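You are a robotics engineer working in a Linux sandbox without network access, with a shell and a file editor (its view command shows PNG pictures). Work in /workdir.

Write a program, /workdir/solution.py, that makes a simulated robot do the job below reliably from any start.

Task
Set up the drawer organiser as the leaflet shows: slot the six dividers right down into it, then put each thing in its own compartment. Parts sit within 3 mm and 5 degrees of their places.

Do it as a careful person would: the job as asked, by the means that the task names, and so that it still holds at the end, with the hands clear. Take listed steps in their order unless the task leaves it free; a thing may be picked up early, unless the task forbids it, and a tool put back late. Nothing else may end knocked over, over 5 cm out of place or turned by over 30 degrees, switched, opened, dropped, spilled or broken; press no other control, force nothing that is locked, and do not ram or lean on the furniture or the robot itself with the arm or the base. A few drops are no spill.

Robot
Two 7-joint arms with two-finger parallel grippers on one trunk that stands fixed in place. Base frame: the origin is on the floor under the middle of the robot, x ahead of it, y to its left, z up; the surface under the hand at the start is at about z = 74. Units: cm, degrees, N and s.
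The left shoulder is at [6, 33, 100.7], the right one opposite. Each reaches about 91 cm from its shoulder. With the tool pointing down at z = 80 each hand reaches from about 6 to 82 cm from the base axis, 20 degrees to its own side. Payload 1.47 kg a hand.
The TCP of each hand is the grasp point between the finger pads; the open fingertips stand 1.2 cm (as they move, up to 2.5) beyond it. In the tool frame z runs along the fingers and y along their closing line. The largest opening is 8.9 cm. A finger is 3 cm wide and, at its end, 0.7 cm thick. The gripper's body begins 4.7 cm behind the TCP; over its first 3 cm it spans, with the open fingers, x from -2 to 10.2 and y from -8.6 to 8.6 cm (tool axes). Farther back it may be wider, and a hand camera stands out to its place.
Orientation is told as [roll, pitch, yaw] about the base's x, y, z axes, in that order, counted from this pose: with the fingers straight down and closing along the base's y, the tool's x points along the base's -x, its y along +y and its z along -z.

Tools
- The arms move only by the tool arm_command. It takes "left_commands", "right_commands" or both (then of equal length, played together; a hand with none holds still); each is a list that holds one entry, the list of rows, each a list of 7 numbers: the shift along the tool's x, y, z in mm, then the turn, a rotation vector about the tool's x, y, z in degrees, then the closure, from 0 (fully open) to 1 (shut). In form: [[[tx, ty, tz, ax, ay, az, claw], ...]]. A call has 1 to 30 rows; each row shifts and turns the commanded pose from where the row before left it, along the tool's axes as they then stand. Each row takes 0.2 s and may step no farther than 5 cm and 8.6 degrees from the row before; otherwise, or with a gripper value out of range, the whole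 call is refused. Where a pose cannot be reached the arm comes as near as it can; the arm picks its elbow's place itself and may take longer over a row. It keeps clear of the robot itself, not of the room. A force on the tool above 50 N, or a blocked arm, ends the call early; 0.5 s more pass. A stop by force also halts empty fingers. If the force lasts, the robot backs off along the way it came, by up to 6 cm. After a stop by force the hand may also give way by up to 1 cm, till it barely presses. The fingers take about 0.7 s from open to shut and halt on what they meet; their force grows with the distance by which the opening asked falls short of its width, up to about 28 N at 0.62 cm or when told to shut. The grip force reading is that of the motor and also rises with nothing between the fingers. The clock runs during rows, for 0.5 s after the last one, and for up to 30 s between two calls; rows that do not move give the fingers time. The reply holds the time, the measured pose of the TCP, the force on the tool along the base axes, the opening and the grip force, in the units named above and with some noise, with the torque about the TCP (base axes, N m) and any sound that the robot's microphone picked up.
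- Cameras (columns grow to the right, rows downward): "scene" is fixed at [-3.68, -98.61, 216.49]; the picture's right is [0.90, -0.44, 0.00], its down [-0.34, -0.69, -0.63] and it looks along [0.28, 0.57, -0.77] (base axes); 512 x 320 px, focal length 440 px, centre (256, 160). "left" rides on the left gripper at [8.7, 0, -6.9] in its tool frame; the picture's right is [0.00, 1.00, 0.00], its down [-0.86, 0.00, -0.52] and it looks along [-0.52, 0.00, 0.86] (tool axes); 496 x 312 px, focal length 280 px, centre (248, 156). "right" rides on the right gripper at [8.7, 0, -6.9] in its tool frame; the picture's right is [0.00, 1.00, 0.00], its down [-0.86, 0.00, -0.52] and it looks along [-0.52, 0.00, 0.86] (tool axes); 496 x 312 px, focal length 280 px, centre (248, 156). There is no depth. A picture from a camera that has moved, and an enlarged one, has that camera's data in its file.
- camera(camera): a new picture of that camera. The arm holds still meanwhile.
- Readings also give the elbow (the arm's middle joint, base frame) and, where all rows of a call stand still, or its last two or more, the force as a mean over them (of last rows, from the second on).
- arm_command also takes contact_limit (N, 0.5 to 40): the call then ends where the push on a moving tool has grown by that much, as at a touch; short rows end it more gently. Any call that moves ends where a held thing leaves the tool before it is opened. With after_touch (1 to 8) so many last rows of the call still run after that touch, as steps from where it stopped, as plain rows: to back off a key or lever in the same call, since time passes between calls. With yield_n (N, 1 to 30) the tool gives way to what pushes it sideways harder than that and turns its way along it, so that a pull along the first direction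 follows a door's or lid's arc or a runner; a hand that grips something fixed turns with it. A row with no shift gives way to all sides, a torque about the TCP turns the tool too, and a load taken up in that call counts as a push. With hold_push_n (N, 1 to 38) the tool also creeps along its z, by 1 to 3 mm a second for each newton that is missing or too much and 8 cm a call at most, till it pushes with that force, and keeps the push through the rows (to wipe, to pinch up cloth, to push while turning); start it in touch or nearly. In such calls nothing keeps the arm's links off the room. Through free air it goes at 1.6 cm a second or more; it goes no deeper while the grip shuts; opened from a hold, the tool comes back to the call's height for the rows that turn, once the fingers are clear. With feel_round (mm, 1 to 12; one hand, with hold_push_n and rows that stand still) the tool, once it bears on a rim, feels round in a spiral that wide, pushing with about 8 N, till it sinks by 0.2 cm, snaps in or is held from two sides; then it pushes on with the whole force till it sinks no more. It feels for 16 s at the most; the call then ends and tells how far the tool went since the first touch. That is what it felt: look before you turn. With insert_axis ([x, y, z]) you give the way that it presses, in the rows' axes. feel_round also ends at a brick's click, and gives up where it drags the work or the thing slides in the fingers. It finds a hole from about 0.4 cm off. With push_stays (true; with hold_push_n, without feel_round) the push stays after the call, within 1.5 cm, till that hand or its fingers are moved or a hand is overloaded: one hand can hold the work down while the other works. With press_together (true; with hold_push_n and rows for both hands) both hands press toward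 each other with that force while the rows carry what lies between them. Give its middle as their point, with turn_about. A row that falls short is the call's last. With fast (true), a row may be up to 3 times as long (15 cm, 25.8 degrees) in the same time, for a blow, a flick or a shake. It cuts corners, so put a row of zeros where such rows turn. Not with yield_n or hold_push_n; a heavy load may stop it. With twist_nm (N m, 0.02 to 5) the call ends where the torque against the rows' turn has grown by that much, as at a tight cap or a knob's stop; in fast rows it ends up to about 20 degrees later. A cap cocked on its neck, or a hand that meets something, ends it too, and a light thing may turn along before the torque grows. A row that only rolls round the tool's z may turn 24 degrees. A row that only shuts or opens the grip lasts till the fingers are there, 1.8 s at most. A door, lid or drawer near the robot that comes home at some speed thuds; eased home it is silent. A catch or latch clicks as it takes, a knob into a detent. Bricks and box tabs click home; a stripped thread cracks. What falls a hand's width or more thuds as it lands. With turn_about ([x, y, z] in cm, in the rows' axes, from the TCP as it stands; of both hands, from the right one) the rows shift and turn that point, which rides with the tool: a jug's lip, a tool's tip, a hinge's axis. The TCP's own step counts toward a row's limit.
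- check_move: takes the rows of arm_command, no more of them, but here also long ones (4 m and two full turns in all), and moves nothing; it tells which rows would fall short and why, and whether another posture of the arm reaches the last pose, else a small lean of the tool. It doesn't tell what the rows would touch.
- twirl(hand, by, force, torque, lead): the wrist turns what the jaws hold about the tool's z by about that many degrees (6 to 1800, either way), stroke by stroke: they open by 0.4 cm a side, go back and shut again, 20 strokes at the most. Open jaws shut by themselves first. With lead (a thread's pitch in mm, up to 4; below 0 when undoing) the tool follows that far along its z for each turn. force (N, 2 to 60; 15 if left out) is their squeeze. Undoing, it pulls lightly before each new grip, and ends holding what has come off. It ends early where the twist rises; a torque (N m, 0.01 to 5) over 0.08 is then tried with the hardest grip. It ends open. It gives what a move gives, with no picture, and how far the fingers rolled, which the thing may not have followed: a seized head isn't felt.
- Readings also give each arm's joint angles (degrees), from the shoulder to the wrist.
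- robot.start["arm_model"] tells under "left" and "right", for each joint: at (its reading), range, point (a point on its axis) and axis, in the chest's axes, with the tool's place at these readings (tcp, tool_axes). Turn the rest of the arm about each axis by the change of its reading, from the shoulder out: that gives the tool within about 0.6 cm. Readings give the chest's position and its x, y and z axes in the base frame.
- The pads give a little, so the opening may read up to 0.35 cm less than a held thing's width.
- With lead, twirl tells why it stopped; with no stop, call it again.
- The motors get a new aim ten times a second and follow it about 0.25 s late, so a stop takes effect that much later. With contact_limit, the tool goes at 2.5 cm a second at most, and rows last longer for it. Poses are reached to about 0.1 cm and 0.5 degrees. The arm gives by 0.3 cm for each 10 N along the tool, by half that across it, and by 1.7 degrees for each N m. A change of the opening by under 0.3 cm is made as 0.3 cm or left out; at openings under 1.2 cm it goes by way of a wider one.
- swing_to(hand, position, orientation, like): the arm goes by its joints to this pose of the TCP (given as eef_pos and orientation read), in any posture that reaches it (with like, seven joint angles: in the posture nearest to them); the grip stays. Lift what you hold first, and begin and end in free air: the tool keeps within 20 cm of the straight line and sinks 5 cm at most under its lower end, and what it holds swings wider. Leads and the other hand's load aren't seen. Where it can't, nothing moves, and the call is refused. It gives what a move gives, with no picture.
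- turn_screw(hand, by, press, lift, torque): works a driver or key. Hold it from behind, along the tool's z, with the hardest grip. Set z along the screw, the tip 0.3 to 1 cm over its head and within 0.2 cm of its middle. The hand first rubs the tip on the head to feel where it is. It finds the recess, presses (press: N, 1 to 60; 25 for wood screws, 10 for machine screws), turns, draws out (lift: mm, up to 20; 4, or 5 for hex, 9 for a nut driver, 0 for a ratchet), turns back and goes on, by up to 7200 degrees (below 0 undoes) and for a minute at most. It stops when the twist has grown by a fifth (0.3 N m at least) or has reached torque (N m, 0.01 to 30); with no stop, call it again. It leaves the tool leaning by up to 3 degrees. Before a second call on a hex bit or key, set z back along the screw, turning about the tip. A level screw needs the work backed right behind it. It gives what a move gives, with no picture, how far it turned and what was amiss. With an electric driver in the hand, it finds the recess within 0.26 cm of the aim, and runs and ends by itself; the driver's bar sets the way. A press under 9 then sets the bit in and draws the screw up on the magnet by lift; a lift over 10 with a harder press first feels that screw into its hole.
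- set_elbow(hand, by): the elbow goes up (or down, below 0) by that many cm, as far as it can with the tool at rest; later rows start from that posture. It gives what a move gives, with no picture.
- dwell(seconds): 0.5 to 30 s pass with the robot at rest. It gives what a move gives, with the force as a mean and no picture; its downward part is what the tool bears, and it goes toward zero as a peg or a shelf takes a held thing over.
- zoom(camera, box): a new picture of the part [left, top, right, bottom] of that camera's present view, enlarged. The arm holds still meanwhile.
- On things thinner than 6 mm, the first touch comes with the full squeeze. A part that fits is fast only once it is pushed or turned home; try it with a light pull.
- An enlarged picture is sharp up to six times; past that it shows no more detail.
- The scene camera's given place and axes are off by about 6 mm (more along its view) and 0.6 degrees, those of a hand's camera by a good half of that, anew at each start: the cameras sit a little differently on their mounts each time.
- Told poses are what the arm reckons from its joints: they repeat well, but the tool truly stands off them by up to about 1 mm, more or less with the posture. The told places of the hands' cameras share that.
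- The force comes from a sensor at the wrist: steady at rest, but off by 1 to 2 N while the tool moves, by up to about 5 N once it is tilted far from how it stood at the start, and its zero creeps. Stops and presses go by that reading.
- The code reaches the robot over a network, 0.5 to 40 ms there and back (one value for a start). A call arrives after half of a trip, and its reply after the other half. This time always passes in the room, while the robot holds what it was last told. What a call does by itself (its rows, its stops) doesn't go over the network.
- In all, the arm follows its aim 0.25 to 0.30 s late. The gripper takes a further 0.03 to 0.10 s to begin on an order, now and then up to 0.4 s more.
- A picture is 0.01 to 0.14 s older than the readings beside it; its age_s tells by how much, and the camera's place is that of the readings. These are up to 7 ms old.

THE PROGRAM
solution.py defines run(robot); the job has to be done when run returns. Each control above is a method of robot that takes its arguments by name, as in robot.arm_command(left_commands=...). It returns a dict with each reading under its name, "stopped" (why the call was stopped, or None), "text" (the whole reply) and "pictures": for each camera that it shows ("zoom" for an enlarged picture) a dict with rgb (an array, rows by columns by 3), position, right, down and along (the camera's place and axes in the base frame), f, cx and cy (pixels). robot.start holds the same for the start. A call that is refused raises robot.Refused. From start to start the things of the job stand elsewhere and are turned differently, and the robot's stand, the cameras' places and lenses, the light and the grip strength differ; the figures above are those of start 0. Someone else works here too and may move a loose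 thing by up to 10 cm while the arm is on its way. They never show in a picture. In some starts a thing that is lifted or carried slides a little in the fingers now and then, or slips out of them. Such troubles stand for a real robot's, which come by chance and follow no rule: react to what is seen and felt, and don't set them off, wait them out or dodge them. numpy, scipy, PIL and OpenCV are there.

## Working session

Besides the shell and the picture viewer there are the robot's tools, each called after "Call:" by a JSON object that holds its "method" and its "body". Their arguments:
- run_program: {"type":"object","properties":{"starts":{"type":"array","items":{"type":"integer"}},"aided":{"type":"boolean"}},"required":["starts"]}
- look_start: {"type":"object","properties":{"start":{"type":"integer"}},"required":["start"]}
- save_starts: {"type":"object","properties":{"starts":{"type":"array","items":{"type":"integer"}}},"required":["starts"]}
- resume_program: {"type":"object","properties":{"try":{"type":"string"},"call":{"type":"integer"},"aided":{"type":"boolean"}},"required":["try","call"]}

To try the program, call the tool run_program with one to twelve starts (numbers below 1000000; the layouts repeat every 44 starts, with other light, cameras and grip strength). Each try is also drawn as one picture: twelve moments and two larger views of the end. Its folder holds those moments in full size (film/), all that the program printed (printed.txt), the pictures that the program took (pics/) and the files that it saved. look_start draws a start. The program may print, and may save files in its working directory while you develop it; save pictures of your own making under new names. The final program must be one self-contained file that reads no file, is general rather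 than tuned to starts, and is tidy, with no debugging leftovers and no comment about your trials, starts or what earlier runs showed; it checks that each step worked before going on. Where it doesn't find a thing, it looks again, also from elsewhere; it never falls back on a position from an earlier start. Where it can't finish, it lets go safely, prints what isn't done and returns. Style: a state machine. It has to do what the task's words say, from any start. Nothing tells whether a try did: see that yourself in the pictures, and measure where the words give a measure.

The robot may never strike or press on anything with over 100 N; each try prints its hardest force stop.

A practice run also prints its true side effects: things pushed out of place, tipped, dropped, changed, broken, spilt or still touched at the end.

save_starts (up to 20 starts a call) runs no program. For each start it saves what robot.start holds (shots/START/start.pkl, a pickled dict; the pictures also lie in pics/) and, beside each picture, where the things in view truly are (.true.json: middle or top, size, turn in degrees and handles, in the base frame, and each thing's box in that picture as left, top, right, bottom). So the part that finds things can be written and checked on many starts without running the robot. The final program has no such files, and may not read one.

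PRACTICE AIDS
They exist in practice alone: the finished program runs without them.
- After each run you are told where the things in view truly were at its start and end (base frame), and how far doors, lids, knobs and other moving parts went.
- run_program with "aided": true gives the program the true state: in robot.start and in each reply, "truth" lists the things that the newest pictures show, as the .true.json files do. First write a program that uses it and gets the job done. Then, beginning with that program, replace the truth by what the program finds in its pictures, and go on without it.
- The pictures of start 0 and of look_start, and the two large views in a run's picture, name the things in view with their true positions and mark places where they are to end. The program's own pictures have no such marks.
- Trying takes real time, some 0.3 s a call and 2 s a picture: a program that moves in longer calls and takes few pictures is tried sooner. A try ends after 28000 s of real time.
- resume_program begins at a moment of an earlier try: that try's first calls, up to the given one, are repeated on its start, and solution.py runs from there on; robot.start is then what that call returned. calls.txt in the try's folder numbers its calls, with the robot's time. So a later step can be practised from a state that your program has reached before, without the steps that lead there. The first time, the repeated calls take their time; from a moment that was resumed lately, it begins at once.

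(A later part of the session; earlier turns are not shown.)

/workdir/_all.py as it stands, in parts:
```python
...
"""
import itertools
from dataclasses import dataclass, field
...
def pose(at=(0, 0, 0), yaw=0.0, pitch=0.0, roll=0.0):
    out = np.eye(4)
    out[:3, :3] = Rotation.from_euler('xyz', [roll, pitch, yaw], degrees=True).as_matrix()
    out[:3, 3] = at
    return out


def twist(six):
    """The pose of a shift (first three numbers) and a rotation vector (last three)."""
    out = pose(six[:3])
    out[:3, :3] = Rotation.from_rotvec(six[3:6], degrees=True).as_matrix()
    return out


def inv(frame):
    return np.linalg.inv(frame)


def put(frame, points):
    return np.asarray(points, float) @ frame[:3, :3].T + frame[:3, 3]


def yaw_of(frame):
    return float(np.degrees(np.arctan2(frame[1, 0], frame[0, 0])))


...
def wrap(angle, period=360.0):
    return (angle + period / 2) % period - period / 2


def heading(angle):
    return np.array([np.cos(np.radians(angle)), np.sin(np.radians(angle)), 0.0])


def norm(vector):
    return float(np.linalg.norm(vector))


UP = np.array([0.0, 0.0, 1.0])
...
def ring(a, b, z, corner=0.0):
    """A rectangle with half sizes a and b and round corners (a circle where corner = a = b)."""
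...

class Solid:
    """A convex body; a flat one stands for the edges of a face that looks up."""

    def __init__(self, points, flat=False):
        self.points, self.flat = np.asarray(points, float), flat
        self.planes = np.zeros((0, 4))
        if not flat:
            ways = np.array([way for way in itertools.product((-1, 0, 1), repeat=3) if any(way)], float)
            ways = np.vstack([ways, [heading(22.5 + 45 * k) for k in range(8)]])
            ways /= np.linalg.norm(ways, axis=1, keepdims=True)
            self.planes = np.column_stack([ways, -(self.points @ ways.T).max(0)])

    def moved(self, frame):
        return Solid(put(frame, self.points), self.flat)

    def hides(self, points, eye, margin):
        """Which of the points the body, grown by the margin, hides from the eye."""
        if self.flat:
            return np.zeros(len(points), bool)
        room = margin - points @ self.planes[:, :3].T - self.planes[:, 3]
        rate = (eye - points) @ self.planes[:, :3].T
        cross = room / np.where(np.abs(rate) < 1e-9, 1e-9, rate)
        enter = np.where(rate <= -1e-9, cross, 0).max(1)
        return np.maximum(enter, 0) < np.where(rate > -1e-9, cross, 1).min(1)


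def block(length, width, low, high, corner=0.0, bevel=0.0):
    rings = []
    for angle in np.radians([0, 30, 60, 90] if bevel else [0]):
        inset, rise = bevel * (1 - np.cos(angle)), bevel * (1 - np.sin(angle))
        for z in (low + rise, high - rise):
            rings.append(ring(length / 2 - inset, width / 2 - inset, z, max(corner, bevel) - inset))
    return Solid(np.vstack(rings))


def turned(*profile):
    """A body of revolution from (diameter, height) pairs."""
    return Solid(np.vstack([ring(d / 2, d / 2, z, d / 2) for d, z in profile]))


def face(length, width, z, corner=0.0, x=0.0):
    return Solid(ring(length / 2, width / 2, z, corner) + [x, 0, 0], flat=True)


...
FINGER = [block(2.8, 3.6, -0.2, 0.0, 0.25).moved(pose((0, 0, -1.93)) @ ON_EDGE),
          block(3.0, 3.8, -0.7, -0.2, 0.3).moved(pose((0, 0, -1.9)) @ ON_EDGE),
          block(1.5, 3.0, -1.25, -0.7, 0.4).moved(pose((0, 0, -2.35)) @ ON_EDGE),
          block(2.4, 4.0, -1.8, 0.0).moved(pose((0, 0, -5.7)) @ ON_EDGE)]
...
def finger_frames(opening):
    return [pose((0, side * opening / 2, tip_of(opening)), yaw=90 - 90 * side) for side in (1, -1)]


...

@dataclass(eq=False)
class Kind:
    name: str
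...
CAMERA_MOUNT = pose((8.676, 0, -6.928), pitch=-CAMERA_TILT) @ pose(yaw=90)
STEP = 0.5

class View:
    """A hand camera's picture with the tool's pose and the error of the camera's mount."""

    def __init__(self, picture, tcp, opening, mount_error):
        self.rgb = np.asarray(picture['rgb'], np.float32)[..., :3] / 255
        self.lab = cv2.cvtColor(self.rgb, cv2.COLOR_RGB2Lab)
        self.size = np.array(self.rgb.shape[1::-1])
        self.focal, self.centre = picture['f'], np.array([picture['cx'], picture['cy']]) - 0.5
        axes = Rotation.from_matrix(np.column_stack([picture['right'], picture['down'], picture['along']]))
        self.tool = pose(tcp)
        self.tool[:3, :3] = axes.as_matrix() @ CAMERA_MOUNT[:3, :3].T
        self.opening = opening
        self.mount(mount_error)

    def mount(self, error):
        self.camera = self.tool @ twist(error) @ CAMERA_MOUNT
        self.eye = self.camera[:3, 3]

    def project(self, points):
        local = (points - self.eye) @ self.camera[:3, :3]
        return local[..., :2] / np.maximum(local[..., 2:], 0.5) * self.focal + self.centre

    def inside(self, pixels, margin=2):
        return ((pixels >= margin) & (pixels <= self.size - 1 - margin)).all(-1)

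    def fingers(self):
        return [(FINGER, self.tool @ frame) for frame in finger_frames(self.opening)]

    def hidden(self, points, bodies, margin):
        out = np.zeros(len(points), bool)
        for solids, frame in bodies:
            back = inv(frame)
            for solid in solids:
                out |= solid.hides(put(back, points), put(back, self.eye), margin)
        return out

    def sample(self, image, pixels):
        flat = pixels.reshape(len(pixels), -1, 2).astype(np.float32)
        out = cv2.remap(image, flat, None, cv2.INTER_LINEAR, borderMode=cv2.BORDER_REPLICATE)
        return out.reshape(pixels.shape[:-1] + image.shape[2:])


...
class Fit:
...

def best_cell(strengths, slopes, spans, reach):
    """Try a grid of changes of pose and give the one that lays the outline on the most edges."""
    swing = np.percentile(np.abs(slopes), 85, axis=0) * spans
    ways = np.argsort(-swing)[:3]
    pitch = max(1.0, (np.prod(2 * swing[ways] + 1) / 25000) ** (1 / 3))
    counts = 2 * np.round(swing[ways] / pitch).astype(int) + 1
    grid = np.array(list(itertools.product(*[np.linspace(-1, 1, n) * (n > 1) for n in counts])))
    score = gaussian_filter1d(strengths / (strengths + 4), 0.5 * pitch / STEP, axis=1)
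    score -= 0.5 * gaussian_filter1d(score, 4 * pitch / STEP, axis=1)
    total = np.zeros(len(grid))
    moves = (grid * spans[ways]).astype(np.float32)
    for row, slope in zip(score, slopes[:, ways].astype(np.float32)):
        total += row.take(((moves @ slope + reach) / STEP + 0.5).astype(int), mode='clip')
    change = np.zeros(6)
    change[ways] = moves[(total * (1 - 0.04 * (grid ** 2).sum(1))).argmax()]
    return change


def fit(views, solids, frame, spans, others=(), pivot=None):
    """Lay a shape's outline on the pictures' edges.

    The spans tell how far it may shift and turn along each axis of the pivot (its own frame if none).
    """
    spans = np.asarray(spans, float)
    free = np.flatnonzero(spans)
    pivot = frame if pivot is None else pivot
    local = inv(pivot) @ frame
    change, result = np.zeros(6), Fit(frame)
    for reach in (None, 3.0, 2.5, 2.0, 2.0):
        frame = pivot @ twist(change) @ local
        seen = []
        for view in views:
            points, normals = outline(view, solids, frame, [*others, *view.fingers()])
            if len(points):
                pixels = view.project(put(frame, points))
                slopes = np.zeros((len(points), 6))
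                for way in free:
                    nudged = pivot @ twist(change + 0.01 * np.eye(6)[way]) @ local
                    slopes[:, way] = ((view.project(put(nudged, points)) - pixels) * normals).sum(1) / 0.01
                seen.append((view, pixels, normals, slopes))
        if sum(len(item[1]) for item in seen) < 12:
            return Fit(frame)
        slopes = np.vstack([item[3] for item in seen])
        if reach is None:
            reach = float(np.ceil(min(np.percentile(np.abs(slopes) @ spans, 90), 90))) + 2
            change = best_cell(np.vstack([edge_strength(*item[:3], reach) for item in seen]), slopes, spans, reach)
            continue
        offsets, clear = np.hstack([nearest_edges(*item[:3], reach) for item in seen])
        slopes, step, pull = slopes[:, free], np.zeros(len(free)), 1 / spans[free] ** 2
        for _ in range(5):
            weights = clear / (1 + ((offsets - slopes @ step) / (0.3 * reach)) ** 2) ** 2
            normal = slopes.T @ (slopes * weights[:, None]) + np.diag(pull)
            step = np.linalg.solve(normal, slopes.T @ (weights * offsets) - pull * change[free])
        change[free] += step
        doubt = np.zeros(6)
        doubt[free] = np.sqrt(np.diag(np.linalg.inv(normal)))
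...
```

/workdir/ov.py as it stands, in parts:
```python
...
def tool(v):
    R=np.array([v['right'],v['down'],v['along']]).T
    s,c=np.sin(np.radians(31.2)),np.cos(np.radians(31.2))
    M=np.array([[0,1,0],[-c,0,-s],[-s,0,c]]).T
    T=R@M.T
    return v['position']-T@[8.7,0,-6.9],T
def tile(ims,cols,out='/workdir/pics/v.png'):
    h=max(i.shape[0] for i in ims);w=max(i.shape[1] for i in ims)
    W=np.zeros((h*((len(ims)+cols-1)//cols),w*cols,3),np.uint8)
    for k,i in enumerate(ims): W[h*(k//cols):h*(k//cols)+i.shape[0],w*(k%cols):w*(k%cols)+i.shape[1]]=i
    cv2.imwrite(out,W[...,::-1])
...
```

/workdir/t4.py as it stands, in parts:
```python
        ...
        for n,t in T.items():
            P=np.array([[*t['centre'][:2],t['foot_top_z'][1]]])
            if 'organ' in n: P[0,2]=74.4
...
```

View /workdir/pics/v.png

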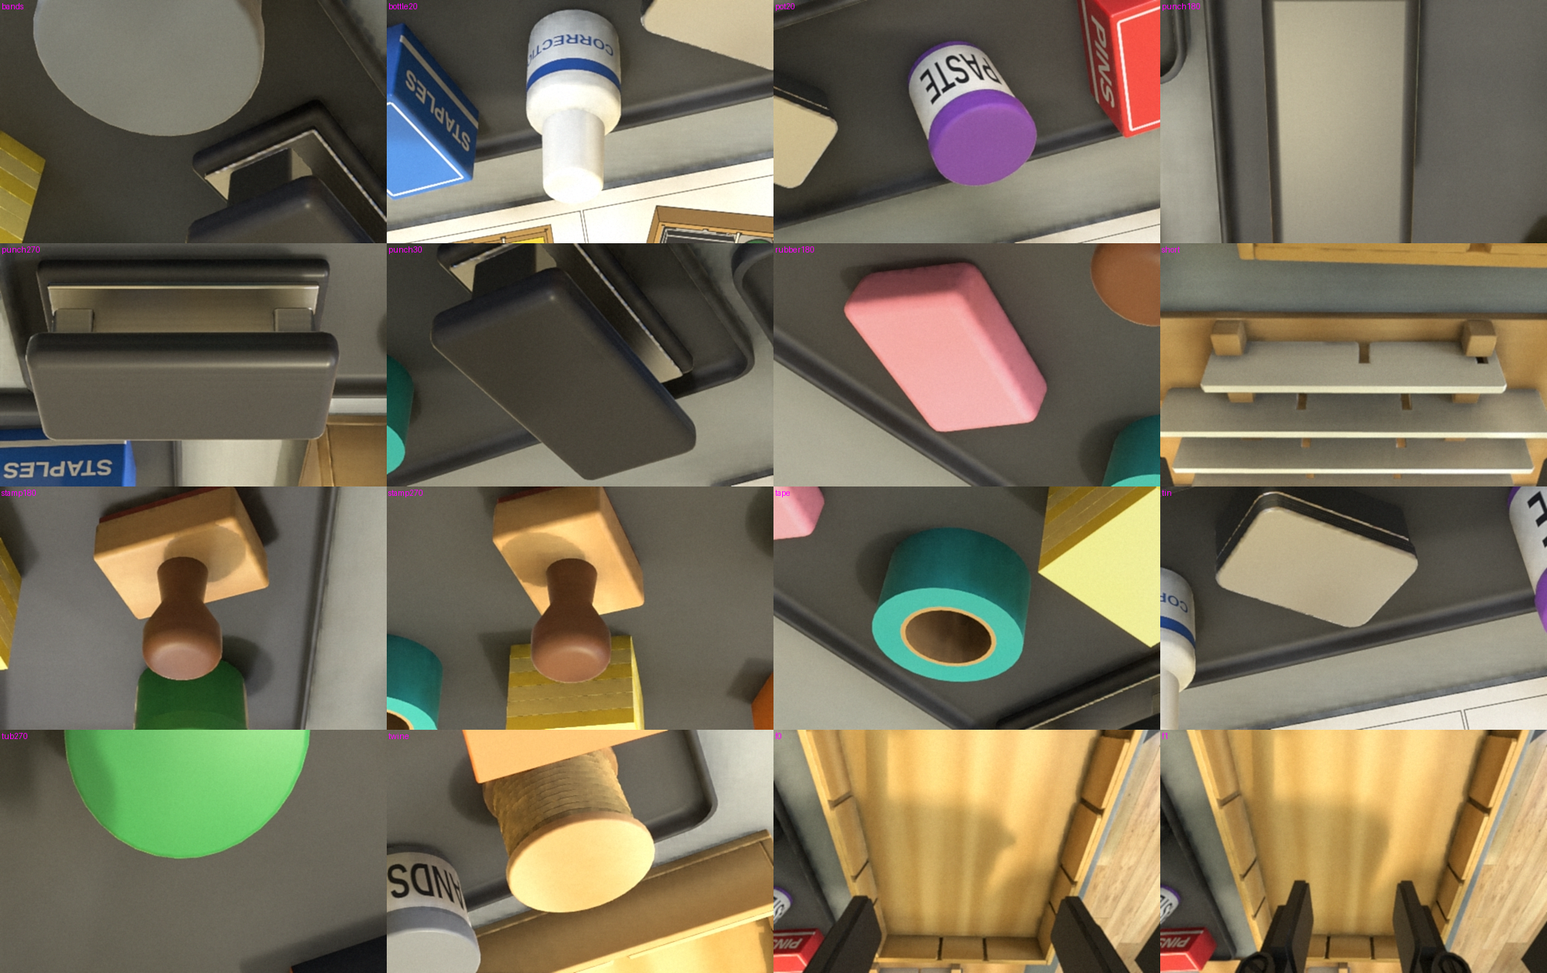

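```bash
cd /workdir && python - <<'E'
import re
s=open('src/b_shapes.py').read()
a=s.index('class Solid:'); b=s.index('def block(')
s=s[:a]+'''class Solid:
    """A convex body, or (with a normal) the edges of a flat face. A hole has the part's colour outside."""

    WAYS = np.vstack([[np.array(way) / norm(way) for way in itertools.product((-1, 0, 1), repeat=3) if any(way)],
                      [heading(22.5 + 45 * k) for k in range(8)]])

    def __init__(self, points, normal=None, hole=False, ways=WAYS):
        self.points, self.normal, self.hole, self.ways = np.asarray(points, float), normal, hole, ways
        self.extent = (self.points @ ways.T).max(0)

    def moved(self, frame):
        normal = None if self.normal is None else frame[:3, :3] @ self.normal
        return Solid(put(frame, self.points), normal, self.hole, self.ways @ frame[:3, :3].T)

    def distance(self, points):
        return (points @ self.ways.T - self.extent).max(-1)

    def hides(self, points, eye, margin):
        """Which of the points the body, grown by the margin, hides from the eye."""
        if self.normal is not None:
            return np.zeros(len(points), bool)
        room = margin + self.extent - points @ self.ways.T
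        rate = (eye - points) @ self.ways.T
        cross = room / np.where(np.abs(rate) < 1e-9, 1e-9, rate)
        enter = np.where(rate <= -1e-9, cross, 0).max(1)
        return np.maximum(enter, 0) < np.where(rate > -1e-9, cross, 1).min(1)


'''+s[b:]
a=s.index('def face('); b=s.index('OPEN =')
s=s[:a]+'''def face(length, width, z, corner=0.0, hole=False):
    return Solid(ring(length / 2, width / 2, z, corner), UP, hole)


def disc(diameter, z, hole=False):
    return face(diameter, diameter, z, diameter / 2, hole)


def carton(length, width, height):
    return [face(length, width, height), block(length, width, 0, height)]


def tub(diameter, height, lid):
    return [disc(diameter - 0.1, height), turned((diameter, height - lid), (diameter, height - 0.1)),
            turned((diameter - 0.2, 0.1), (diameter - 0.2, height - lid))]


'''+s[b:]
open('src/b_shapes.py','w').write(s)
E
cat > src/c_kinds.py <<'E'


# ---------------------------------------------------------------- the parts

@dataclass(frozen=True)
class Tint:
    """A colour as log(red / green) and log(blue / green), with the range of its brightness."""
    red: float
    blue: float
    darkest: float = 0.15
    brightest: float = 1.0


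@dataclass(eq=False)
class Kind:
    """A part's shape, in a frame at the middle of its foot with x along its length."""
    name: str
    size: tuple
    tint: Tint
    solids: list
    period: float = 180.0      # the turn after which it looks the same; 0 for a round thing
    depth: float = 0.8         # how far below its top the fingertips go
    grips: dict = None         # the width between the pads, by the tool's turn against the part
    mark: Solid = None         # the outline from above by which it is searched

    def __post_init__(self):
        length, width, _ = self.size
        self.grips = self.grips or ({0: width, 90: length} if self.period == 180 else {0: width})
        self.mark = self.mark or self.solids[0]


TABLE = 74.0
TRAY = 0.4
FLOOR = 0.4
RACK = 0.6
SHEET, BLADE, NOTCH, CHAMFER = 0.4, 2.8, 0.46, 0.15
COLUMN_LINES = (-7.85, -3.3, 3.3, 7.85)
ROW_LINES = (-2.6, 2.6)

WOOD, IVORY = Tint(0.2, -0.55), Tint(0.04, -0.19, 0.5)
ORGANISER = Kind('organiser', (30, 20, 3.6), WOOD, [block(30, 20, 0, 3.6, 0.1, 0.1)], mark=face(30, 20, 3.6))
WALLS = [block(*size, 0, 3.6).moved(pose(side * np.array(at))) for side in (-1, 1)
         for size, at in (((30, 0.8), (0, 9.6, 0)), ((0.8, 20), (14.6, 0, 0)))]


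def divider(name, length, notches, notches_up, period=180.0):
    cuts = sorted([-length / 2 + CHAMFER, length / 2 - CHAMFER] +
                  [x + side * (NOTCH / 2 + CHAMFER) for x in notches * notches_up for side in (-1, 1)])
    tops = [face(b - a, SHEET, BLADE).moved(pose(((a + b) / 2, 0, 0))) for a, b in zip(cuts[::2], cuts[1::2])]
    slits = [face(NOTCH, BLADE / 2, SHEET / 2, hole=True).moved(pose((x, 0, BLADE * (0.25 + 0.5 * notches_up)), roll=roll))
             for x in notches for roll in (-90, 90)]
    return Kind(name, (length, SHEET, BLADE), IVORY, [block(length, SHEET, 0, BLADE), *tops, *slits], period, 1.8,
                {0: SHEET}, face(length, SHEET, BLADE))


LONG = divider('long divider', 28.9, COLUMN_LINES, True)
CROSS = divider('cross divider', 18.9, ROW_LINES, False)
SHORT = divider('short divider', 12.75, (-5.675, -0.475), False, 360.0)
DIVIDERS = (LONG, CROSS, SHORT)

TAPE = Kind('washi tape roll', (5.2, 5.2, 3.0), Tint(-0.84, -0.13),
            [disc(5.2, 3.0), turned((5.2, 0), (5.2, 3.0)), disc(3.15, 3.0, hole=True)], 0)
PINS = Kind('drawing pin box', (5.6, 3.6, 3.4), Tint(1.05, -0.15), carton(5.6, 3.6, 3.4))
BANDS = Kind('rubber band tub', (5.2, 5.2, 4.6), Tint(0.02, -0.12, 0.35), tub(5.2, 4.6, 0.9), 0, 1.3)
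TIN = Kind('stamp tin', (5.7, 3.7, 2.4), Tint(0.03, -0.22, 0.3), [face(5.6, 3.6, 2.4, 0.45), block(5.7, 3.7, 0, 2.35, 0.5)])
TWINE = Kind('twine spool', (5.0, 5.0, 4.6), Tint(0.25, -0.48, 0.3),
             [disc(4.9, 4.6), turned((5.0, 4.2), (5.0, 4.55)), turned((4.6, 0.4), (4.6, 4.2)), turned((5.0, 0), (5.0, 0.4))], 0, 1.3)
STAMP = Kind('address stamp', (5.2, 3.8, 5.8), Tint(0.28, -0.48),
             [face(5.1, 3.7, 1.9), block(5.2, 3.8, 0.3, 1.9, bevel=0.15), turned((1.6, 1.9), (1.4, 3.4)),
              turned((1.4, 3.4), (2.6, 4.6), (2.6, 5.3), (2.3, 5.65), (1.6, 5.8))], 180, 1.7, dict.fromkeys(range(0, 180, 30), 2.6))
BOTTLE = Kind('correction fluid bottle', (3.2, 3.2, 6.6), Tint(0.01, -0.11, 0.6),
              [turned((3.2, 0.1), (3.2, 3.6), (2.2, 4.1)), turned((2.0, 4.1), (1.85, 6.6))], 0, 1.8, {0: 1.95}, disc(3.2, 3.4))
BATTERY = Kind('battery carton', (5.6, 3.0, 5.2), Tint(0.5, -0.82), carton(5.6, 3.0, 5.2), 180, 1.7)
PASTE = Kind('paste pot', (3.6, 3.6, 5.2), Tint(0.49, 0.55), tub(3.6, 5.2, 1.1), 0, 1.5)
RUBBER = Kind('block rubber', (5.2, 3.6, 2.0), Tint(0.46, -0.03), [block(5.2, 3.6, 0, 2.0, bevel=0.35)], 180, 1.0,
              mark=face(5.2, 3.6, 1.6, 0.35))
MEMO = Kind('memo cube', (5.1, 5.1, 4.2), Tint(0.07, -0.95), carton(5.1, 5.1, 4.2), 90, 0.9)
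STAPLES = Kind('staple box', (5.6, 3.6, 3.4), Tint(-0.55, 0.41), carton(5.6, 3.6, 3.4))
CLIPS = Kind('paper clip tub', (5.2, 5.2, 4.0), Tint(-0.69, -0.66), tub(5.2, 4.0, 0.9), 0)
PUNCH = Kind('hole punch', (9.8, 5.0, 4.4), Tint(0.04, -0.17, 0.0),
             [block(9.5, 4.3, 3.2, 4.4, bevel=0.4), block(9.8, 5.0, 0, 0.9, 0.4, 0.3)], 180, 1.3, {0: 4.3}, face(9.5, 4.3, 4.0, 0.4))

# The leaflet, step by step: each part with its place and turn in the organiser, whose x points to
# the robot's right and whose y points away from it. Within a step the low things come first, since
# the fingers need the room beside them.
LEAFLET = [
    (LONG, 0, 2.6, 0), (LONG, 0, -2.6, 0),
    (CROSS, -7.85, 0, 90), (CROSS, -3.3, 0, 90), (CROSS, 3.3, 0, 90),
    (SHORT, 7.85, 3.075, 90),
    (TIN, 5.575, 6, 90), (TAPE, -11.125, 6, 0), (PINS, -5.575, 6, 90), (TWINE, 11.125, 6, 0), (BANDS, 0, 6, 0),
    (RUBBER, 11.125, 0, 0), (PASTE, 5.575, 0, 0), (BATTERY, 0, 0, 0), (STAMP, -11.125, 0, 0), (BOTTLE, -5.575, 0, 0),
    (STAPLES, -5.575, -6, 90), (CLIPS, 0, -6, 0), (MEMO, -11.125, -6, 0), (PUNCH, 8.85, -6, 0)]
E
python - <<'E'
s=open('/workdir/src/d_vision.py').read()
a=s.index('class View:'); b=s.index('@dataclass\nclass Fit')
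s=s[:a]+'''class View:
    """A hand camera's picture with the tool's pose and the error of the camera's mount."""

    def __init__(self, picture, tcp, opening, mount_error):
        self.rgb = np.asarray(picture['rgb'], np.float32)[..., :3] / 255
        self.lab = cv2.cvtColor(self.rgb, cv2.COLOR_RGB2Lab)
        self.size = np.array(self.rgb.shape[1::-1])
        self.focal, self.centre = picture['f'], np.array([picture['cx'], picture['cy']]) - 0.5
        axes = Rotation.from_matrix(np.column_stack([picture['right'], picture['down'], picture['along']]))
        self.tool = pose(tcp)
        self.tool[:3, :3] = axes.as_matrix() @ CAMERA_MOUNT[:3, :3].T
        self.opening = opening
        self.covers = [(FINGER, self.tool @ frame) for frame in finger_frames(opening)]
        self.likenesses = {}
        self.mount(mount_error)

    def mount(self, error):
        self.camera = self.tool @ twist(error) @ CAMERA_MOUNT
        self.eye = self.camera[:3, 3]

    def project(self, points):
        local = (points - self.eye) @ self.camera[:3, :3]
        return local[..., :2] / np.maximum(local[..., 2:], 0.5) * self.focal + self.centre

    def inside(self, pixels, margin=2):
        return ((pixels >= margin) & (pixels <= self.size - 1 - margin)).all(-1)

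    def hidden(self, points, bodies, margin):
        out = np.zeros(len(points), bool)
        for solids, frame in bodies:
            back = inv(frame)
            local, eye = put(back, points), put(back, self.eye)
            for solid in solids:
                out |= solid.hides(local, eye, margin)
        return out

    def sample(self, image, pixels):
        flat = pixels.reshape(len(pixels), -1, 2).astype(np.float32)
        out = cv2.remap(image, flat, None, cv2.INTER_LINEAR, borderMode=cv2.BORDER_REPLICATE)
        return out.reshape(pixels.shape[:-1] + image.shape[2:])

    def likeness(self, tint):
        """How well each pixel has the tint, from 0 to 1."""
        if tint not in self.likenesses:
            logs, bright = np.log(cv2.GaussianBlur(self.rgb, (0, 0), 0.6) + 0.047), self.rgb.max(2)
            off = np.hypot(logs[..., 0] - logs[..., 1] - tint.red, logs[..., 2] - logs[..., 1] - tint.blue)
            spread = 0.12 + 0.12 * np.hypot(tint.red, tint.blue + 0.15)
            lit = np.clip(2.5 * bright / max(tint.darkest, 1e-3) - 1.5, 0, 1) * np.clip(3 - 2 * bright / tint.brightest, 0, 1)
            self.likenesses[tint] = (np.exp(-0.5 * (off / spread) ** 2) * lit).astype(np.float32)
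        return self.likenesses[tint]

    def free_pixels(self):
        """1 where nothing of the hands is in the way."""
        free = np.zeros(self.size[::-1], np.float32)
        free[3:-3, 3:-3] = 1
        for solids, frame in self.covers:
            for solid in solids:
                hull = cv2.convexHull(self.project(put(frame, solid.points)).clip(-3000, 3000).astype(np.int32))
                cv2.fillConvexPoly(free, hull, 0)
        return cv2.erode(free, np.ones((7, 7)))


def outline(view, solids, frame, others):
    """Points of a shape (in its own frame) that show as edges, with their outward normals in the picture."""
    eye = put(inv(frame), view.eye)
    found, normals = [np.zeros((0, 3))], [np.zeros((0, 2))]
    for solid in solids:
        sight = eye - solid.points[0]
        if solid.normal is not None and sight @ solid.normal < 0.25 * norm(sight):
            continue
        world = put(frame, solid.points)
        depth = (world - view.eye) @ view.camera[:3, 2]
        if depth.min() < 1:
            continue
        pixels = view.project(world)
        first = cv2.convexHull(pixels.astype(np.float32), returnPoints=False).ravel()
        second = np.roll(first, -1)
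        along = pixels[second] - pixels[first]
        length = np.maximum(np.linalg.norm(along, axis=1), 1e-6)
        ends = np.cumsum(length)
        marks = np.arange(1.0, ends[-1], np.clip(ends[-1] / 130, 3.0, 6.0))
        if len(first) <= 6:
            marks = np.concatenate([marks, *[(ends - share * length)[length > 2.5] for share in (0.35, 0.5, 0.65)]])
        edge = np.searchsorted(ends, marks)
        share = 1 - (ends[edge] - marks) / length[edge]
        a, b = first[edge], second[edge]
        share = (share / depth[b] / (share / depth[b] + (1 - share) / depth[a]))[:, None]
        points = solid.points[a] * (1 - share) + solid.points[b] * share
        keep = ~view.hidden(put(frame, points), [([other for other in solids if other is not solid], frame)], -0.06)
        found.append(points[keep])
        normals.append((along[edge, ::-1] * [1, -1] / length[edge, None])[keep] * (-1 if solid.hole else 1))
    points, normals = np.vstack(found), np.vstack(normals)
    world = put(frame, points)
    keep = view.inside(view.project(world)) & ~view.hidden(world, others, 0.12)
    return points[keep], normals[keep]


def edge_strength(view, pixels, normals, tint, reach):
    """How sharply the colour changes at offsets along each normal, and how well the tint ends there."""
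    offsets = np.arange(-reach - 2, reach + 2 + STEP / 2, STEP)
    line = pixels[:, None] + normals[:, None] * offsets[:, None]
    beside = (normals[:, ::-1] * [1, -1])[:, None, None] * np.array([-1.2, 0, 1.2])[:, None]
    colours = view.sample(view.lab, line[:, :, None] + beside).mean(2)
    slope = gaussian_filter1d(colours, 0.8 / STEP, axis=1, order=1) / STEP
    alike, trim = view.sample(view.likeness(tint), line), int(2 / STEP)
    ends = 0.3 + 0.7 * alike[:, :-2 * trim] * (1 - 0.7 * alike[:, 2 * trim:])
    return np.linalg.norm(slope, axis=2)[:, trim:-trim], ends


def nearest_edges(view, pixels, normals, tint, reach):
    """The offset of the best edge near each point, and a weight from 0 (none) to 1 (clear)."""
    strength, ends = edge_strength(view, pixels, normals, tint, reach)
    offsets = np.linspace(-reach, reach, strength.shape[1])[1:-1]
    before, here, after = strength[:, :-2], strength[:, 1:-1], strength[:, 2:]
    weight = np.where((here >= before) & (here > after), here ** 2 / (here ** 2 + 1.5 ** 2), 0)
    best = (weight * np.sqrt(here) * ends[:, 1:-1] * np.exp(-2 * (offsets / reach) ** 2)).argmax(1)
    before, here, after, weight = (a[np.arange(len(best)), best] for a in (before, here, after, weight))
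    fine = 0.5 * (before - after) / np.minimum(before - 2 * here + after, -1e-6)
    return offsets[best] + STEP * np.clip(fine, -0.5, 0.5), weight


'''+s[b:]
s=s.replace('''def best_cell(strengths, slopes, spans, reach):''','''def best_cell(strengths, ends, slopes, spans, reach):''')
s=s.replace("gaussian_filter1d(strengths / (strengths + 4), 0.5","gaussian_filter1d(ends * strengths / (strengths + 4), 0.5")
s=s.replace("def fit(views, solids, frame,","def fit(views, kind, frame,").replace("outline(view, solids, frame, [*others, *view.fingers()])","outline(view, kind.solids, frame, [*others, *view.covers])")
s=s.replace("change = best_cell(np.vstack([edge_strength(*item[:3], reach) for item in seen]), slopes, spans, reach)","edges = np.hstack([edge_strength(*item[:3], kind.tint, reach) for item in seen])\n            change = best_cell(*edges, slopes, spans, reach)")
s=s.replace("nearest_edges(*item[:3], reach)","nearest_edges(*item[:3], kind.tint, reach)")
s+='''

CELL = 0.2


def top_maps(views, tint, plane):
    """The tint's likeness and the edges' direction (as a doubled angle) on a level plane, as a mean of the views."""
    total, count = np.zeros((3, *plane.shape[:2]), np.float32), np.zeros(plane.shape[:2], np.float32)
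    for view in views:
        pixels = view.project(plane)
        sight = view.eye - plane
        seen = view.sample(view.free_pixels(), pixels) * (sight[..., 2] > 0.8 * np.hypot(sight[..., 0], sight[..., 1]))
        if seen.any():
            lab = view.sample(view.lab, pixels)
            dx, dy = cv2.Sobel(lab, -1, 0, 1) / 8, cv2.Sobel(lab, -1, 1, 0) / 8
            xx, yy, xy = (dx * dx).sum(2), (dy * dy).sum(2), (dx * dy).sum(2)
            scale = 1 / (xx + yy + 2.0 ** 2)
            total += seen * np.array([view.sample(view.likeness(tint), pixels), (xx - yy) * scale, 2 * xy * scale])
            count += seen
    return total / (count + 0.3)


def templates(mark, yaw):
    """What top_maps shows of an outline: its colour against the surroundings, and its edges."""
    corners = put(pose(yaw=yaw), mark.points)[:, :2] / CELL
    half = np.ceil(np.abs(corners).max(0)).astype(int) + 6
    fill = np.zeros(4 * (2 * half + 1), np.float32)
    cv2.fillConvexPoly(fill, np.round((corners + half + 0.5)[:, ::-1] * 4 - 0.5).astype(np.int32), 1)
    fill = cv2.resize(fill, None, fx=0.25, fy=0.25, interpolation=cv2.INTER_AREA)
    around = cv2.dilate(fill, np.ones((9, 9))) - fill
    dx, dy = cv2.Sobel(fill, -1, 0, 1), cv2.Sobel(fill, -1, 1, 0)
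    energy = (dx * dx + dy * dy).sum()
    return fill / fill.sum() - 0.5 * around / around.sum(), (dx * dx - dy * dy) / energy, 2 * dx * dy / energy


def search(views, kind, area, level, yaws, others=(), count=3):
    """The likeliest fits of a part that stands on a level within an area, away from the other bodies."""
    xs, ys = np.arange(*area[:2], CELL), np.arange(*area[2:], CELL)
    plane = np.dstack(np.broadcast_arrays(xs[:, None], ys, level + kind.mark.points[0, 2]))
    maps = top_maps(views, kind.tint, plane)
    for solids, frame in others:
        shadow = np.vstack([put(frame, solid.points) for solid in solids])[:, :2]
        taken = np.zeros(plane.shape[:2], np.uint8)
        cv2.fillConvexPoly(taken, cv2.convexHull(np.round((shadow - plane[0, 0, :2]) / CELL)[:, ::-1].astype(np.int32)), 1)
        maps[:, cv2.dilate(taken, np.ones((3, 3))) > 0] = 0
    scores = []
    for yaw in yaws:
        colour, *edges = [cv2.filter2D(a, -1, b, borderType=cv2.BORDER_CONSTANT) for a, b in zip(maps, templates(kind.mark, yaw))]
        scores.append(np.maximum(colour, 0) ** 0.7 * np.maximum(sum(edges), 0))
    score, turn, found = np.max(scores, axis=0), np.argmax(scores, axis=0), []
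    for _ in range(count):
        cell = np.unravel_index(score.argmax(), score.shape)
        if found and score[cell] < 0.5 * found[0][0]:
            break
        spin = 0 if kind.period == 0 else min(8, 40 / kind.size[0])
        guess = pose((*plane[cell][:2], level), yaws[turn[cell]])
        found.append((float(score[cell]), fit(views, kind, guess, (0.5, 0.5, 0, 0, 0, spin), others)))
        score[np.hypot(xs[:, None] - xs[cell[0]], ys - ys[cell[1]]) < 2] = 0
    return sorted(found, key=lambda item: -item[0] * item[1].support)
'''
open('/workdir/src/d_vision.py','w').write(s)
E
cat > src/e_calib.py <<'E'


DARK = Tint(0.08, -0.2, 0.0, 0.2)


def finger_shift(view):
    """How far the fingers seem to stand off their place, along the tool's axes, before the mount is known."""
    bare = copy.copy(view)
    bare.covers = []
    pads = Kind('pads', (0, 0, 0), DARK, [solid.moved(frame) for frame in finger_frames(view.opening) for solid in FINGER[:2]])
    return (inv(view.tool) @ fit([bare], pads, view.tool, (0.9, 0.9, 0.9, 0, 0, 0)).frame)[:3, 3]


def calibrate(views, box):
    """The error of a camera's mount and the organiser's pose, from the fingers and the organiser's outline.

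    The unknowns: the mount (6), the organiser (4), how far blur moves each kind of edge (2), and
    for each view how far the tool stands off its told place (3).
    """
    spread = np.r_[[0.4] * 3, [0.5] * 3, 3, 3, 0.3, 5, 0.4, 0.4, [0.04] * 3 * len(views)]
    x = np.zeros(len(spread))

    def bodies(x, k):
        views[k].mount(x[:6])
        return [(ORGANISER.solids, pose(x[12 + 3 * k:15 + 3 * k]) @ box @ pose(x[6:9], yaw=x[9])), *views[k].covers]

    def residuals(x):
        frames, out = [bodies(x, k) for k in range(len(views))], []
        for k, body, points, normals, pixels, weights in matches:
            gap = ((pixels - views[k].project(put(frames[k][body][1], points))) * normals).sum(1) - x[10 + (body > 0)]
            out.append(weights * np.sign(gap) * np.sqrt(np.log1p((gap / soft) ** 2)))
        return np.concatenate([*out, x / spread])

    x[:3] = -np.median([finger_shift(view) for view in views], axis=0)
    bodies_seen = [fit([view], ORGANISER, bodies(x, k)[0][1], (1.5, 1.5, 0, 0, 0, 3)).frame for k, view in enumerate(views)]
    for reach in (4.0, 4.0, 3.0, 2.0, 2.0):
        matches, soft = [], 0.25 * reach if bodies_seen is None else 3.0
        for k, view in enumerate(views):
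            for body, (solids, frame) in enumerate(bodies(x, k)):
                frame = frame if body or bodies_seen is None else bodies_seen[k]
                points, normals = outline(view, solids, frame, [] if body else view.covers)
                keep = (points[:, 2] > -1.5) & (np.abs(points[:, 1]) < 0.75) if body else points[:, 2] > 2
                if keep.any():
                    pixels = view.project(put(frame, points[keep]))
                    offsets, clear = nearest_edges(view, pixels, normals[keep], DARK if body else WOOD, reach)
                    weights = np.sqrt(clear) * (0.4 if body else 0.8)
                    matches.append((k, body, points[keep], normals[keep], pixels + normals[keep] * offsets[:, None], weights))
        x, bodies_seen = least_squares(residuals, x, x_scale=spread, max_nfev=6).x, None
    gaps = residuals(x)[:-len(x)]
    weights = np.concatenate([match[5] for match in matches])
    support = float(np.mean((weights > 0.3) & (np.abs(gaps) < 1.2 * weights)))
    note('calibrated', x[:6], x[10:12], 'jitter', x[12:].std(), 'support', support)  #dbg
    return x[:6], Fit(box @ pose(x[6:9], yaw=x[9]), support, len(gaps))
E
sed -i 's/^import itertools/import copy\nimport itertools/; /ConvexHull/d' src/a_head.py
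cat > lib.py <<'E'
import glob,pickle,numpy as np,cv2,time,sys
src=''.join(open(f).read() for f in sorted(glob.glob('/workdir/src/*.py')))
open('/workdir/_all.py','w').write(src+open('/workdir/dev_tail.py').read())
import _all as S
from _all import *
from ov import tile
np.set_printoptions(precision=2,suppress=True,linewidth=190)
def draw(view,bodies,scale=2,col=(0,255,0),im=None,others=None,gamma=1):
    if im is None: im=cv2.resize((view.rgb**gamma*255).astype(np.uint8),None,fx=scale,fy=scale,interpolation=cv2.INTER_CUBIC)
    for solids,frame in bodies:
        P,N=outline(view,solids,frame,view.covers if others is None else others)
        for u in view.project(put(frame,P)):
            cv2.circle(im,tuple(np.round(((u+.5)*scale-.5)*16).astype(int).tolist()),10,col,-1,cv2.LINE_AA,4)
    return im
def crop(im,view,P,r,scale=2):
    u=np.round(view.project(np.array(P,float))*scale).astype(int); im=np.pad(im,((r*3,r*3),(r*3,r*3),(0,0))); u=np.clip(u,-r,[im.shape[1]-5*r,im.shape[0]-5*r])+3*r
    return im[u[1]-r:u[1]+r,u[0]-r:u[0]+r]
def V(r,err=np.zeros(6)): return View(r,r['tcp'],r['width'],err)
def truth_of(R): return {t['name']:t for r in R for t in r['truth']}
def tframe(t): return pose((*t['centre'][:2],t['foot_top_z'][0]),t['yaw']+(90 if t['size'][1]>t['size'][0] else 0))
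E
cat > dev_tail.py <<'E'


import sys
LOG=sys.stdout
def fmt(a):
    if isinstance(a,np.ndarray) and a.shape==(4,4):
        e=Rotation.from_matrix(a[:3,:3]).as_euler('xyz',degrees=True)
        return '<%.2f %.2f %.2f|%.1f %.1f %.2f>'%(*a[:3,3],*e)
    if isinstance(a,(np.ndarray,list,tuple)): return '['+' '.join(fmt(b) for b in a)+']'
    if isinstance(a,(float,np.floating)): return '%.2f'%a
    if isinstance(a,Fit): return 'fit(%s s%.2f n%d)'%(fmt(a.frame),a.support,a.points)
    return str(a)
def note(*a): print(*map(fmt,a),file=LOG,flush=True)
E
cat > t_cal.py <<'E'
from lib import *
out={}
for f in sorted(glob.glob('runs/008_*/rec.pkl')):
    R=pickle.load(open(f,'rb')); T=truth_of(R); box=tframe(T['drawer organiser'])
    t=time.time()
    fd=search([V(r) for r in R if r['tag']=='over'],ORGANISER,(25,75,-30,40),TABLE,np.arange(-102,-77,2))
    note(f[9:16],box,fd,time.time()-t)
    for h in ('left','right'):
        vs=[V(r) for r in R if r['hand']==h and r['tag']=='cal']
        t=time.time(); e,ft=calibrate(vs,fd[0][1].frame)
        note('   ',h[0],ft,time.time()-t)
        out[f,h]=e,ft.frame
pickle.dump(out,open('cal008.pkl','wb'))
E
python t_cal.py
```

```text
start0/ <45.90 5.00 74.00|0.0 0.0 -90.00> [[0.46 fit(<46.20 5.30 74.00|0.0 0.0 -90.42> s0.85 n198)] [0.32 fit(<48.24 5.28 74.00|0.0 0.0 -90.13> s0.71 n202)] [0.26 fit(<46.19 3.06 74.00|0.0 0.0 -90.45> s0.64 n204)]] 0.60
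calibrated [-0.17 0.06 -0.45 -0.01 0.26 -0.01] [0.10 0.62] jitter 0.02 support 0.88
    l fit(<45.94 4.96 73.96|0.0 0.0 -90.22> s0.88 n1107) 1.90
calibrated [-0.02 -0.22 -0.12 0.27 -0.05 -0.15] [0.31 0.42] jitter 0.02 support 0.86
    r fit(<45.97 4.94 73.96|0.0 0.0 -90.17> s0.86 n1130) 1.68
start12 <54.30 -4.00 74.00|0.0 0.0 -83.00> [[0.60 fit(<54.61 -3.89 74.00|0.0 0.0 -83.16> s0.82 n231)] [0.36 fit(<54.39 -2.06 74.00|0.0 0.0 -83.16> s0.57 n260)] [0.36 fit(<56.70 -3.64 74.00|0.0 0.0 -83.38> s0.50 n231)]] 0.60
calibrated [-0.16 -0.23 -0.41 0.07 -0.02 -0.19] [0.01 0.63] jitter 0.02 support 0.89
    l fit(<54.29 -4.07 73.96|0.0 0.0 -83.02> s0.89 n1133) 1.58
calibrated [-0.44 0.16 0.25 0.07 0.21 0.02] [0.06 0.66] jitter 0.01 support 0.90
    r fit(<54.35 -4.12 73.95|0.0 0.0 -83.08> s0.90 n1190) 1.67
start13 <55.30 14.00 74.00|0.0 0.0 -94.00> [[0.55 fit(<55.15 13.66 74.00|0.0 0.0 -94.02> s0.57 n199)] [0.35 fit(<55.00 11.38 74.00|0.0 0.0 -93.98> s0.54 n205)] [0.36 fit(<55.28 15.44 74.00|0.0 0.0 -93.99> s0.52 n195)]] 0.43
calibrated [-0.11 -0.22 0.38 0.27 0.02 0.01] [0.19 0.53] jitter 0.01 support 0.86
    l fit(<55.28 13.93 73.95|0.0 0.0 -93.91> s0.86 n1201) 1.50
calibrated [-0.12 0.07 0.30 -0.20 0.21 -0.15] [0.01 0.83] jitter 0.02 support 0.92
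    r fit(<55.31 13.89 73.84|0.0 0.0 -93.94> s0.92 n1187) 1.87
start2/ <52.00 4.40 74.00|0.0 0.0 -90.00> [[0.47 fit(<51.61 4.32 74.00|0.0 0.0 -89.51> s0.72 n212)] [0.25 fit(<51.60 6.74 74.00|0.0 0.0 -89.65> s0.58 n206)] [0.29 fit(<54.32 4.34 74.00|0.0 0.0 -89.73> s0.44 n223)]] 0.56
calibrated [-0.25 0.00 0.30 -0.08 -0.12 0.22] [-0.08 0.80] jitter 0.02 support 0.91
    l fit(<52.06 4.30 74.05|0.0 0.0 -89.70> s0.91 n1194) 2.02
calibrated [0.23 -0.03 -0.29 -0.05 0.34 0.31] [0.04 0.61] jitter 0.01 support 0.89
    r fit(<52.02 4.39 73.99|0.0 0.0 -89.65> s0.89 n1175) 1.98
start3/ <52.80 7.80 74.00|0.0 0.0 -87.00> [[0.47 fit(<53.47 7.54 74.00|0.0 0.0 -86.89> s0.54 n217)] [0.32 fit(<53.32 10.09 74.00|0.0 0.0 -86.88> s0.58 n211)] [0.30 fit(<53.57 5.69 74.00|0.0 0.0 -86.83> s0.47 n221)]] 0.43
calibrated [-0.53 -0.22 0.14 -0.36 -0.19 0.25] [0.00 0.91] jitter 0.01 support 0.94
    l fit(<52.81 7.80 73.99|0.0 0.0 -87.20> s0.94 n1184) 1.84
calibrated [-0.32 0.22 0.04 -0.40 0.22 0.01] [0.22 0.78] jitter 0.02 support 0.93
    r fit(<52.83 7.85 73.93|0.0 0.0 -87.11> s0.93 n1149) 1.66
start6/ <42.90 15.10 74.00|0.0 0.0 -93.00> [[0.40 fit(<43.26 15.22 74.00|0.0 0.0 -92.57> s0.67 n162)] [0.27 fit(<43.37 17.34 74.00|0.0 0.0 -92.61> s0.53 n172)] [0.25 fit(<43.15 12.66 74.00|0.0 0.0 -92.61> s0.51 n163)]] 0.49
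calibrated [-0.14 0.24 -0.55 -0.09 0.31 0.38] [0.02 0.66] jitter 0.01 support 0.88
    l fit(<42.84 15.12 73.97|0.0 0.0 -93.19> s0.88 n1103) 1.79
calibrated [0.06 0.38 0.30 -0.09 0.21 -0.19] [0.04 0.56] jitter 0.02 support 0.88
    r fit(<42.92 15.03 74.00|0.0 0.0 -93.09> s0.88 n1220) 1.48
start8/ <54.90 13.40 74.00|0.0 0.0 -91.00> [[0.46 fit(<55.23 13.39 74.00|0.0 0.0 -91.38> s0.47 n200)] [0.29 fit(<57.05 13.35 74.00|0.0 0.0 -91.26> s0.47 n200)] [0.33 fit(<55.11 11.18 74.00|0.0 0.0 -90.63> s0.39 n206)]] 0.47
calibrated [0.36 0.27 -0.59 0.12 0.26 0.11] [0.25 0.47] jitter 0.02 support 0.86
    l fit(<55.04 13.39 74.00|0.0 0.0 -91.50> s0.86 n1127) 1.71
calibrated [-0.23 0.02 -0.46 -0.12 0.15 -0.06] [0.32 0.53] jitter 0.01 support 0.86
    r fit(<54.95 13.33 73.95|0.0 0.0 -91.48> s0.86 n1100) 1.69
```

```bash
cd /workdir && cat > t6.py <<'E'
from lib import *
C=pickle.load(open('cal008.pkl','rb'))
kinds=[MEMO,STAPLES,PINS,CLIPS,PASTE,TAPE,BATTERY,RUBBER,TWINE,STAMP,BOTTLE,BANDS,TIN,PUNCH]
res={}; col={}; OUT={}
for f in sorted(glob.glob('runs/008_*/rec.pkl')):
    R=pickle.load(open(f,'rb')); T=truth_of(R); box=C[f,'right'][1]
    vs=[V(r,C[f,r['hand']][0]) for r in R if r['tag'] in('over','back','tray')]
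    others=[(ORGANISER.solids,box)]; t=time.time()
    for k in kinds:
        fd=search(vs,k,(28,86,-52,40),TABLE+TRAY,np.arange(0,k.period or 1,10),others)
        F=fd[0][1].frame; others.append((k.solids,F)); OUT[f,k.name]=F
        e=''
        if k.name in T:
            G=tframe(T[k.name]); e='%.1f'%(norm((F-G)[:2,3])*10)+('/%.0f'%abs(wrap(yaw_of(F)-yaw_of(G),k.period)) if k.period else '')
        res.setdefault(k.name[:9],[]).append('%.2f %.2f %-5s%s'%(fd[0][0],fd[0][1].support,e,'(%.2f)'%(fd[1][0]*fd[1][1].support) if len(fd)>1 else '      '))
        for v in vs:
            P=put(F,[[1.8*(k is STAMP),0,k.mark.points[0,2]]]); u=v.project(P)
            if v.inside(u,8)[0] and not v.hidden(P,v.covers,1)[0]: col.setdefault(k.name,[]).append(v.sample(v.rgb,u)[0]*255)
    print(f,time.time()-t)
for n,l in res.items(): print('%-9s'%n,'|'.join(l))
for n in (PINS,BANDS,TIN,TWINE,STAMP,PUNCH):
    c=np.array(col[n.name]); q=np.log(c+12); ch=np.c_[q[:,0]-q[:,1],q[:,2]-q[:,1]]
    print(f'{n.name:24s}',len(c),'rg',np.percentile(ch[:,0],[5,50,95]),'bg',np.percentile(ch[:,1],[5,50,95]),'max',np.percentile(c.max(1),[5,50,95]).round())
pickle.dump(OUT,open('found008.pkl','wb'))
E
python t6.py
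```

```text
runs/008_start0/rec.pkl 11.540485382080078
runs/008_start12/rec.pkl 11.249135494232178
runs/008_start13/rec.pkl 8.497467517852783
runs/008_start2/rec.pkl 9.365848064422607
runs/008_start3/rec.pkl 8.660906076431274
runs/008_start6/rec.pkl 8.594423294067383
runs/008_start8/rec.pkl 9.613396167755127
memo cube 0.65 0.91 0.9/0      |0.72 0.98 1.1/0      |0.66 0.99 0.4/0      |0.50 0.94 0.7/0      |0.64 0.90 1.0/0      |0.75 0.87 1.3/0      |0.64 0.89 1.1/1      
staple bo 0.52 0.64 4.3/0      |0.46 0.59 5.2/0      |0.45 0.70 2.2/1      |0.39 0.75 0.9/0      |0.46 0.70 0.3/0      |0.49 0.56 1.5/1      |0.46 0.51 4.2/0      
drawing p 0.52 0.61            |0.46 0.81            |0.50 0.62            |0.49 0.88            |0.46 0.87            |0.49 0.60            |0.44 0.81            
paper cli 0.58 0.68 0.8        |0.70 0.78 0.7        |0.66 0.77 1.1        |0.74 0.79 0.6        |0.74 0.80 1.4        |0.65 0.76 1.0        |0.70 0.80 0.6        
paste pot 0.76 0.84 0.4        |0.70 0.80 0.5        |0.67 0.75 0.2        |0.74 0.78 0.7        |0.72 0.81 0.8        |0.70 0.78 0.5        |0.67 0.75 1.1        
washi tap 0.42 0.79 0.4        |0.41 0.88 1.1        |0.42 0.91            |0.38 0.88            |0.43 0.89 1.3        |0.41 0.83 0.9        |0.41 0.82            
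battery c 0.72 0.88 0.9/0      |0.71 0.92 1.4/0      |0.69 0.91 0.8/0      |0.61 0.91 0.5/0      |0.62 0.91 1.0/0      |0.65 0.88 0.5/0      |0.70 0.86 0.6/0      
block rub 0.72 0.96 0.8/0      |0.73 0.95 1.3/0      |0.69 0.97 0.3/0      |0.64 0.98 0.4/0      |0.59 0.97 1.2/0      |0.53 0.94 0.4/0      |0.49 0.97 0.4/0      
twine spo 0.65 0.76            |0.73 0.84            |0.69 0.79            |0.74 0.84            |0.69 0.81            |0.73 0.79            |0.70 0.79            
address s 0.50 0.81 0.8/0(0.07)|0.45 0.88 1.1/0(0.05)|0.54 0.91 0.1/0(0.09)|0.43 0.87 0.2/0(0.08)|0.52 0.84 1.2/0(0.09)|0.46 0.81 1.0/0(0.08)|0.42 0.86 0.4/0(0.07)
correctio 0.51 0.84 0.3        |0.45 0.69 1.1        |0.49 0.75 1.4        |0.42 0.79 0.6        |0.38 0.78 0.9        |0.39 0.72 0.2  (0.07)|0.33 0.75 0.3  (0.06)
rubber ba 0.64 0.80            |0.57 0.77            |0.64 0.85            |0.56 0.90            |0.59 0.87            |0.71 0.80            |0.64 0.83            
stamp tin 0.54 0.81            |0.60 0.74            |0.49 0.77            |0.49 0.80            |0.57 0.88            |0.64 0.71            |0.63 0.73            
hole punc 0.37 0.54 2.2/0(0.09)|0.27 0.55 2.7/3(0.06)|0.39 0.65 1.8/1(0.06)|0.26 0.48 3.2/0(0.05)|0.33 0.66 1.7/1(0.10)|0.33 0.52 2.9/0(0.08)|0.29 0.52 0.9/0(0.10)
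drawing pin box          18 rg [1.   1.17 1.36] bg [-0.24 -0.19 -0.17] max [127. 166. 222.]
rubber band tub          31 rg [-0.02  0.01  0.08] bg [-0.21 -0.13 -0.11] max [119. 156. 193.]
stamp tin                21 rg [-0.01  0.04  0.08] bg [-0.32 -0.22 -0.01] max [123. 187. 243.]
twine spool              29 rg [0.19 0.24 0.3 ] bg [-0.57 -0.52 -0.41] max [202. 223. 250.]
address stamp            29 rg [0.19 0.23 0.32] bg [-0.57 -0.48 -0.42] max [135. 199. 240.]
hole punch               26 rg [0.   0.04 0.08] bg [-0.25 -0.18 -0.14] max [50. 70. 92.]
```

```bash
cd /workdir && cat > t7.py <<'E'
from lib import *
import ov
C=pickle.load(open('cal008.pkl','rb')); F=pickle.load(open('found008.pkl','rb'))
ims=[]
for f in sorted(glob.glob('runs/008_*/rec.pkl'))[:4]:
    R=pickle.load(open(f,'rb')); T=truth_of(R)
    for k,tags in((STAPLES,('back',)),(PINS,('back',)),(PUNCH,('near hole punch','tray'))):
        n=0
        for r in R[::-1]:
            if r['tag'] in tags and n<(3 if k is PUNCH else 1):
                v=V(r,C[f,r['hand']][0]); G=F[f,k.name]; P=put(G,[[0,0,2.5]])
                if not v.inside(v.project(P),25)[0] or v.hidden(P,v.covers,1)[0]: continue
                sc=300/(k.size[0]*1.35*v.focal/norm(v.eye-P[0]))
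                im=draw(v,[(k.solids,G)],sc,gamma=.6); ims.append(crop(im,v,P[0],150,sc)); n+=1
tile(ims,5)
E
python t7.py
```

```text
(no output)
```

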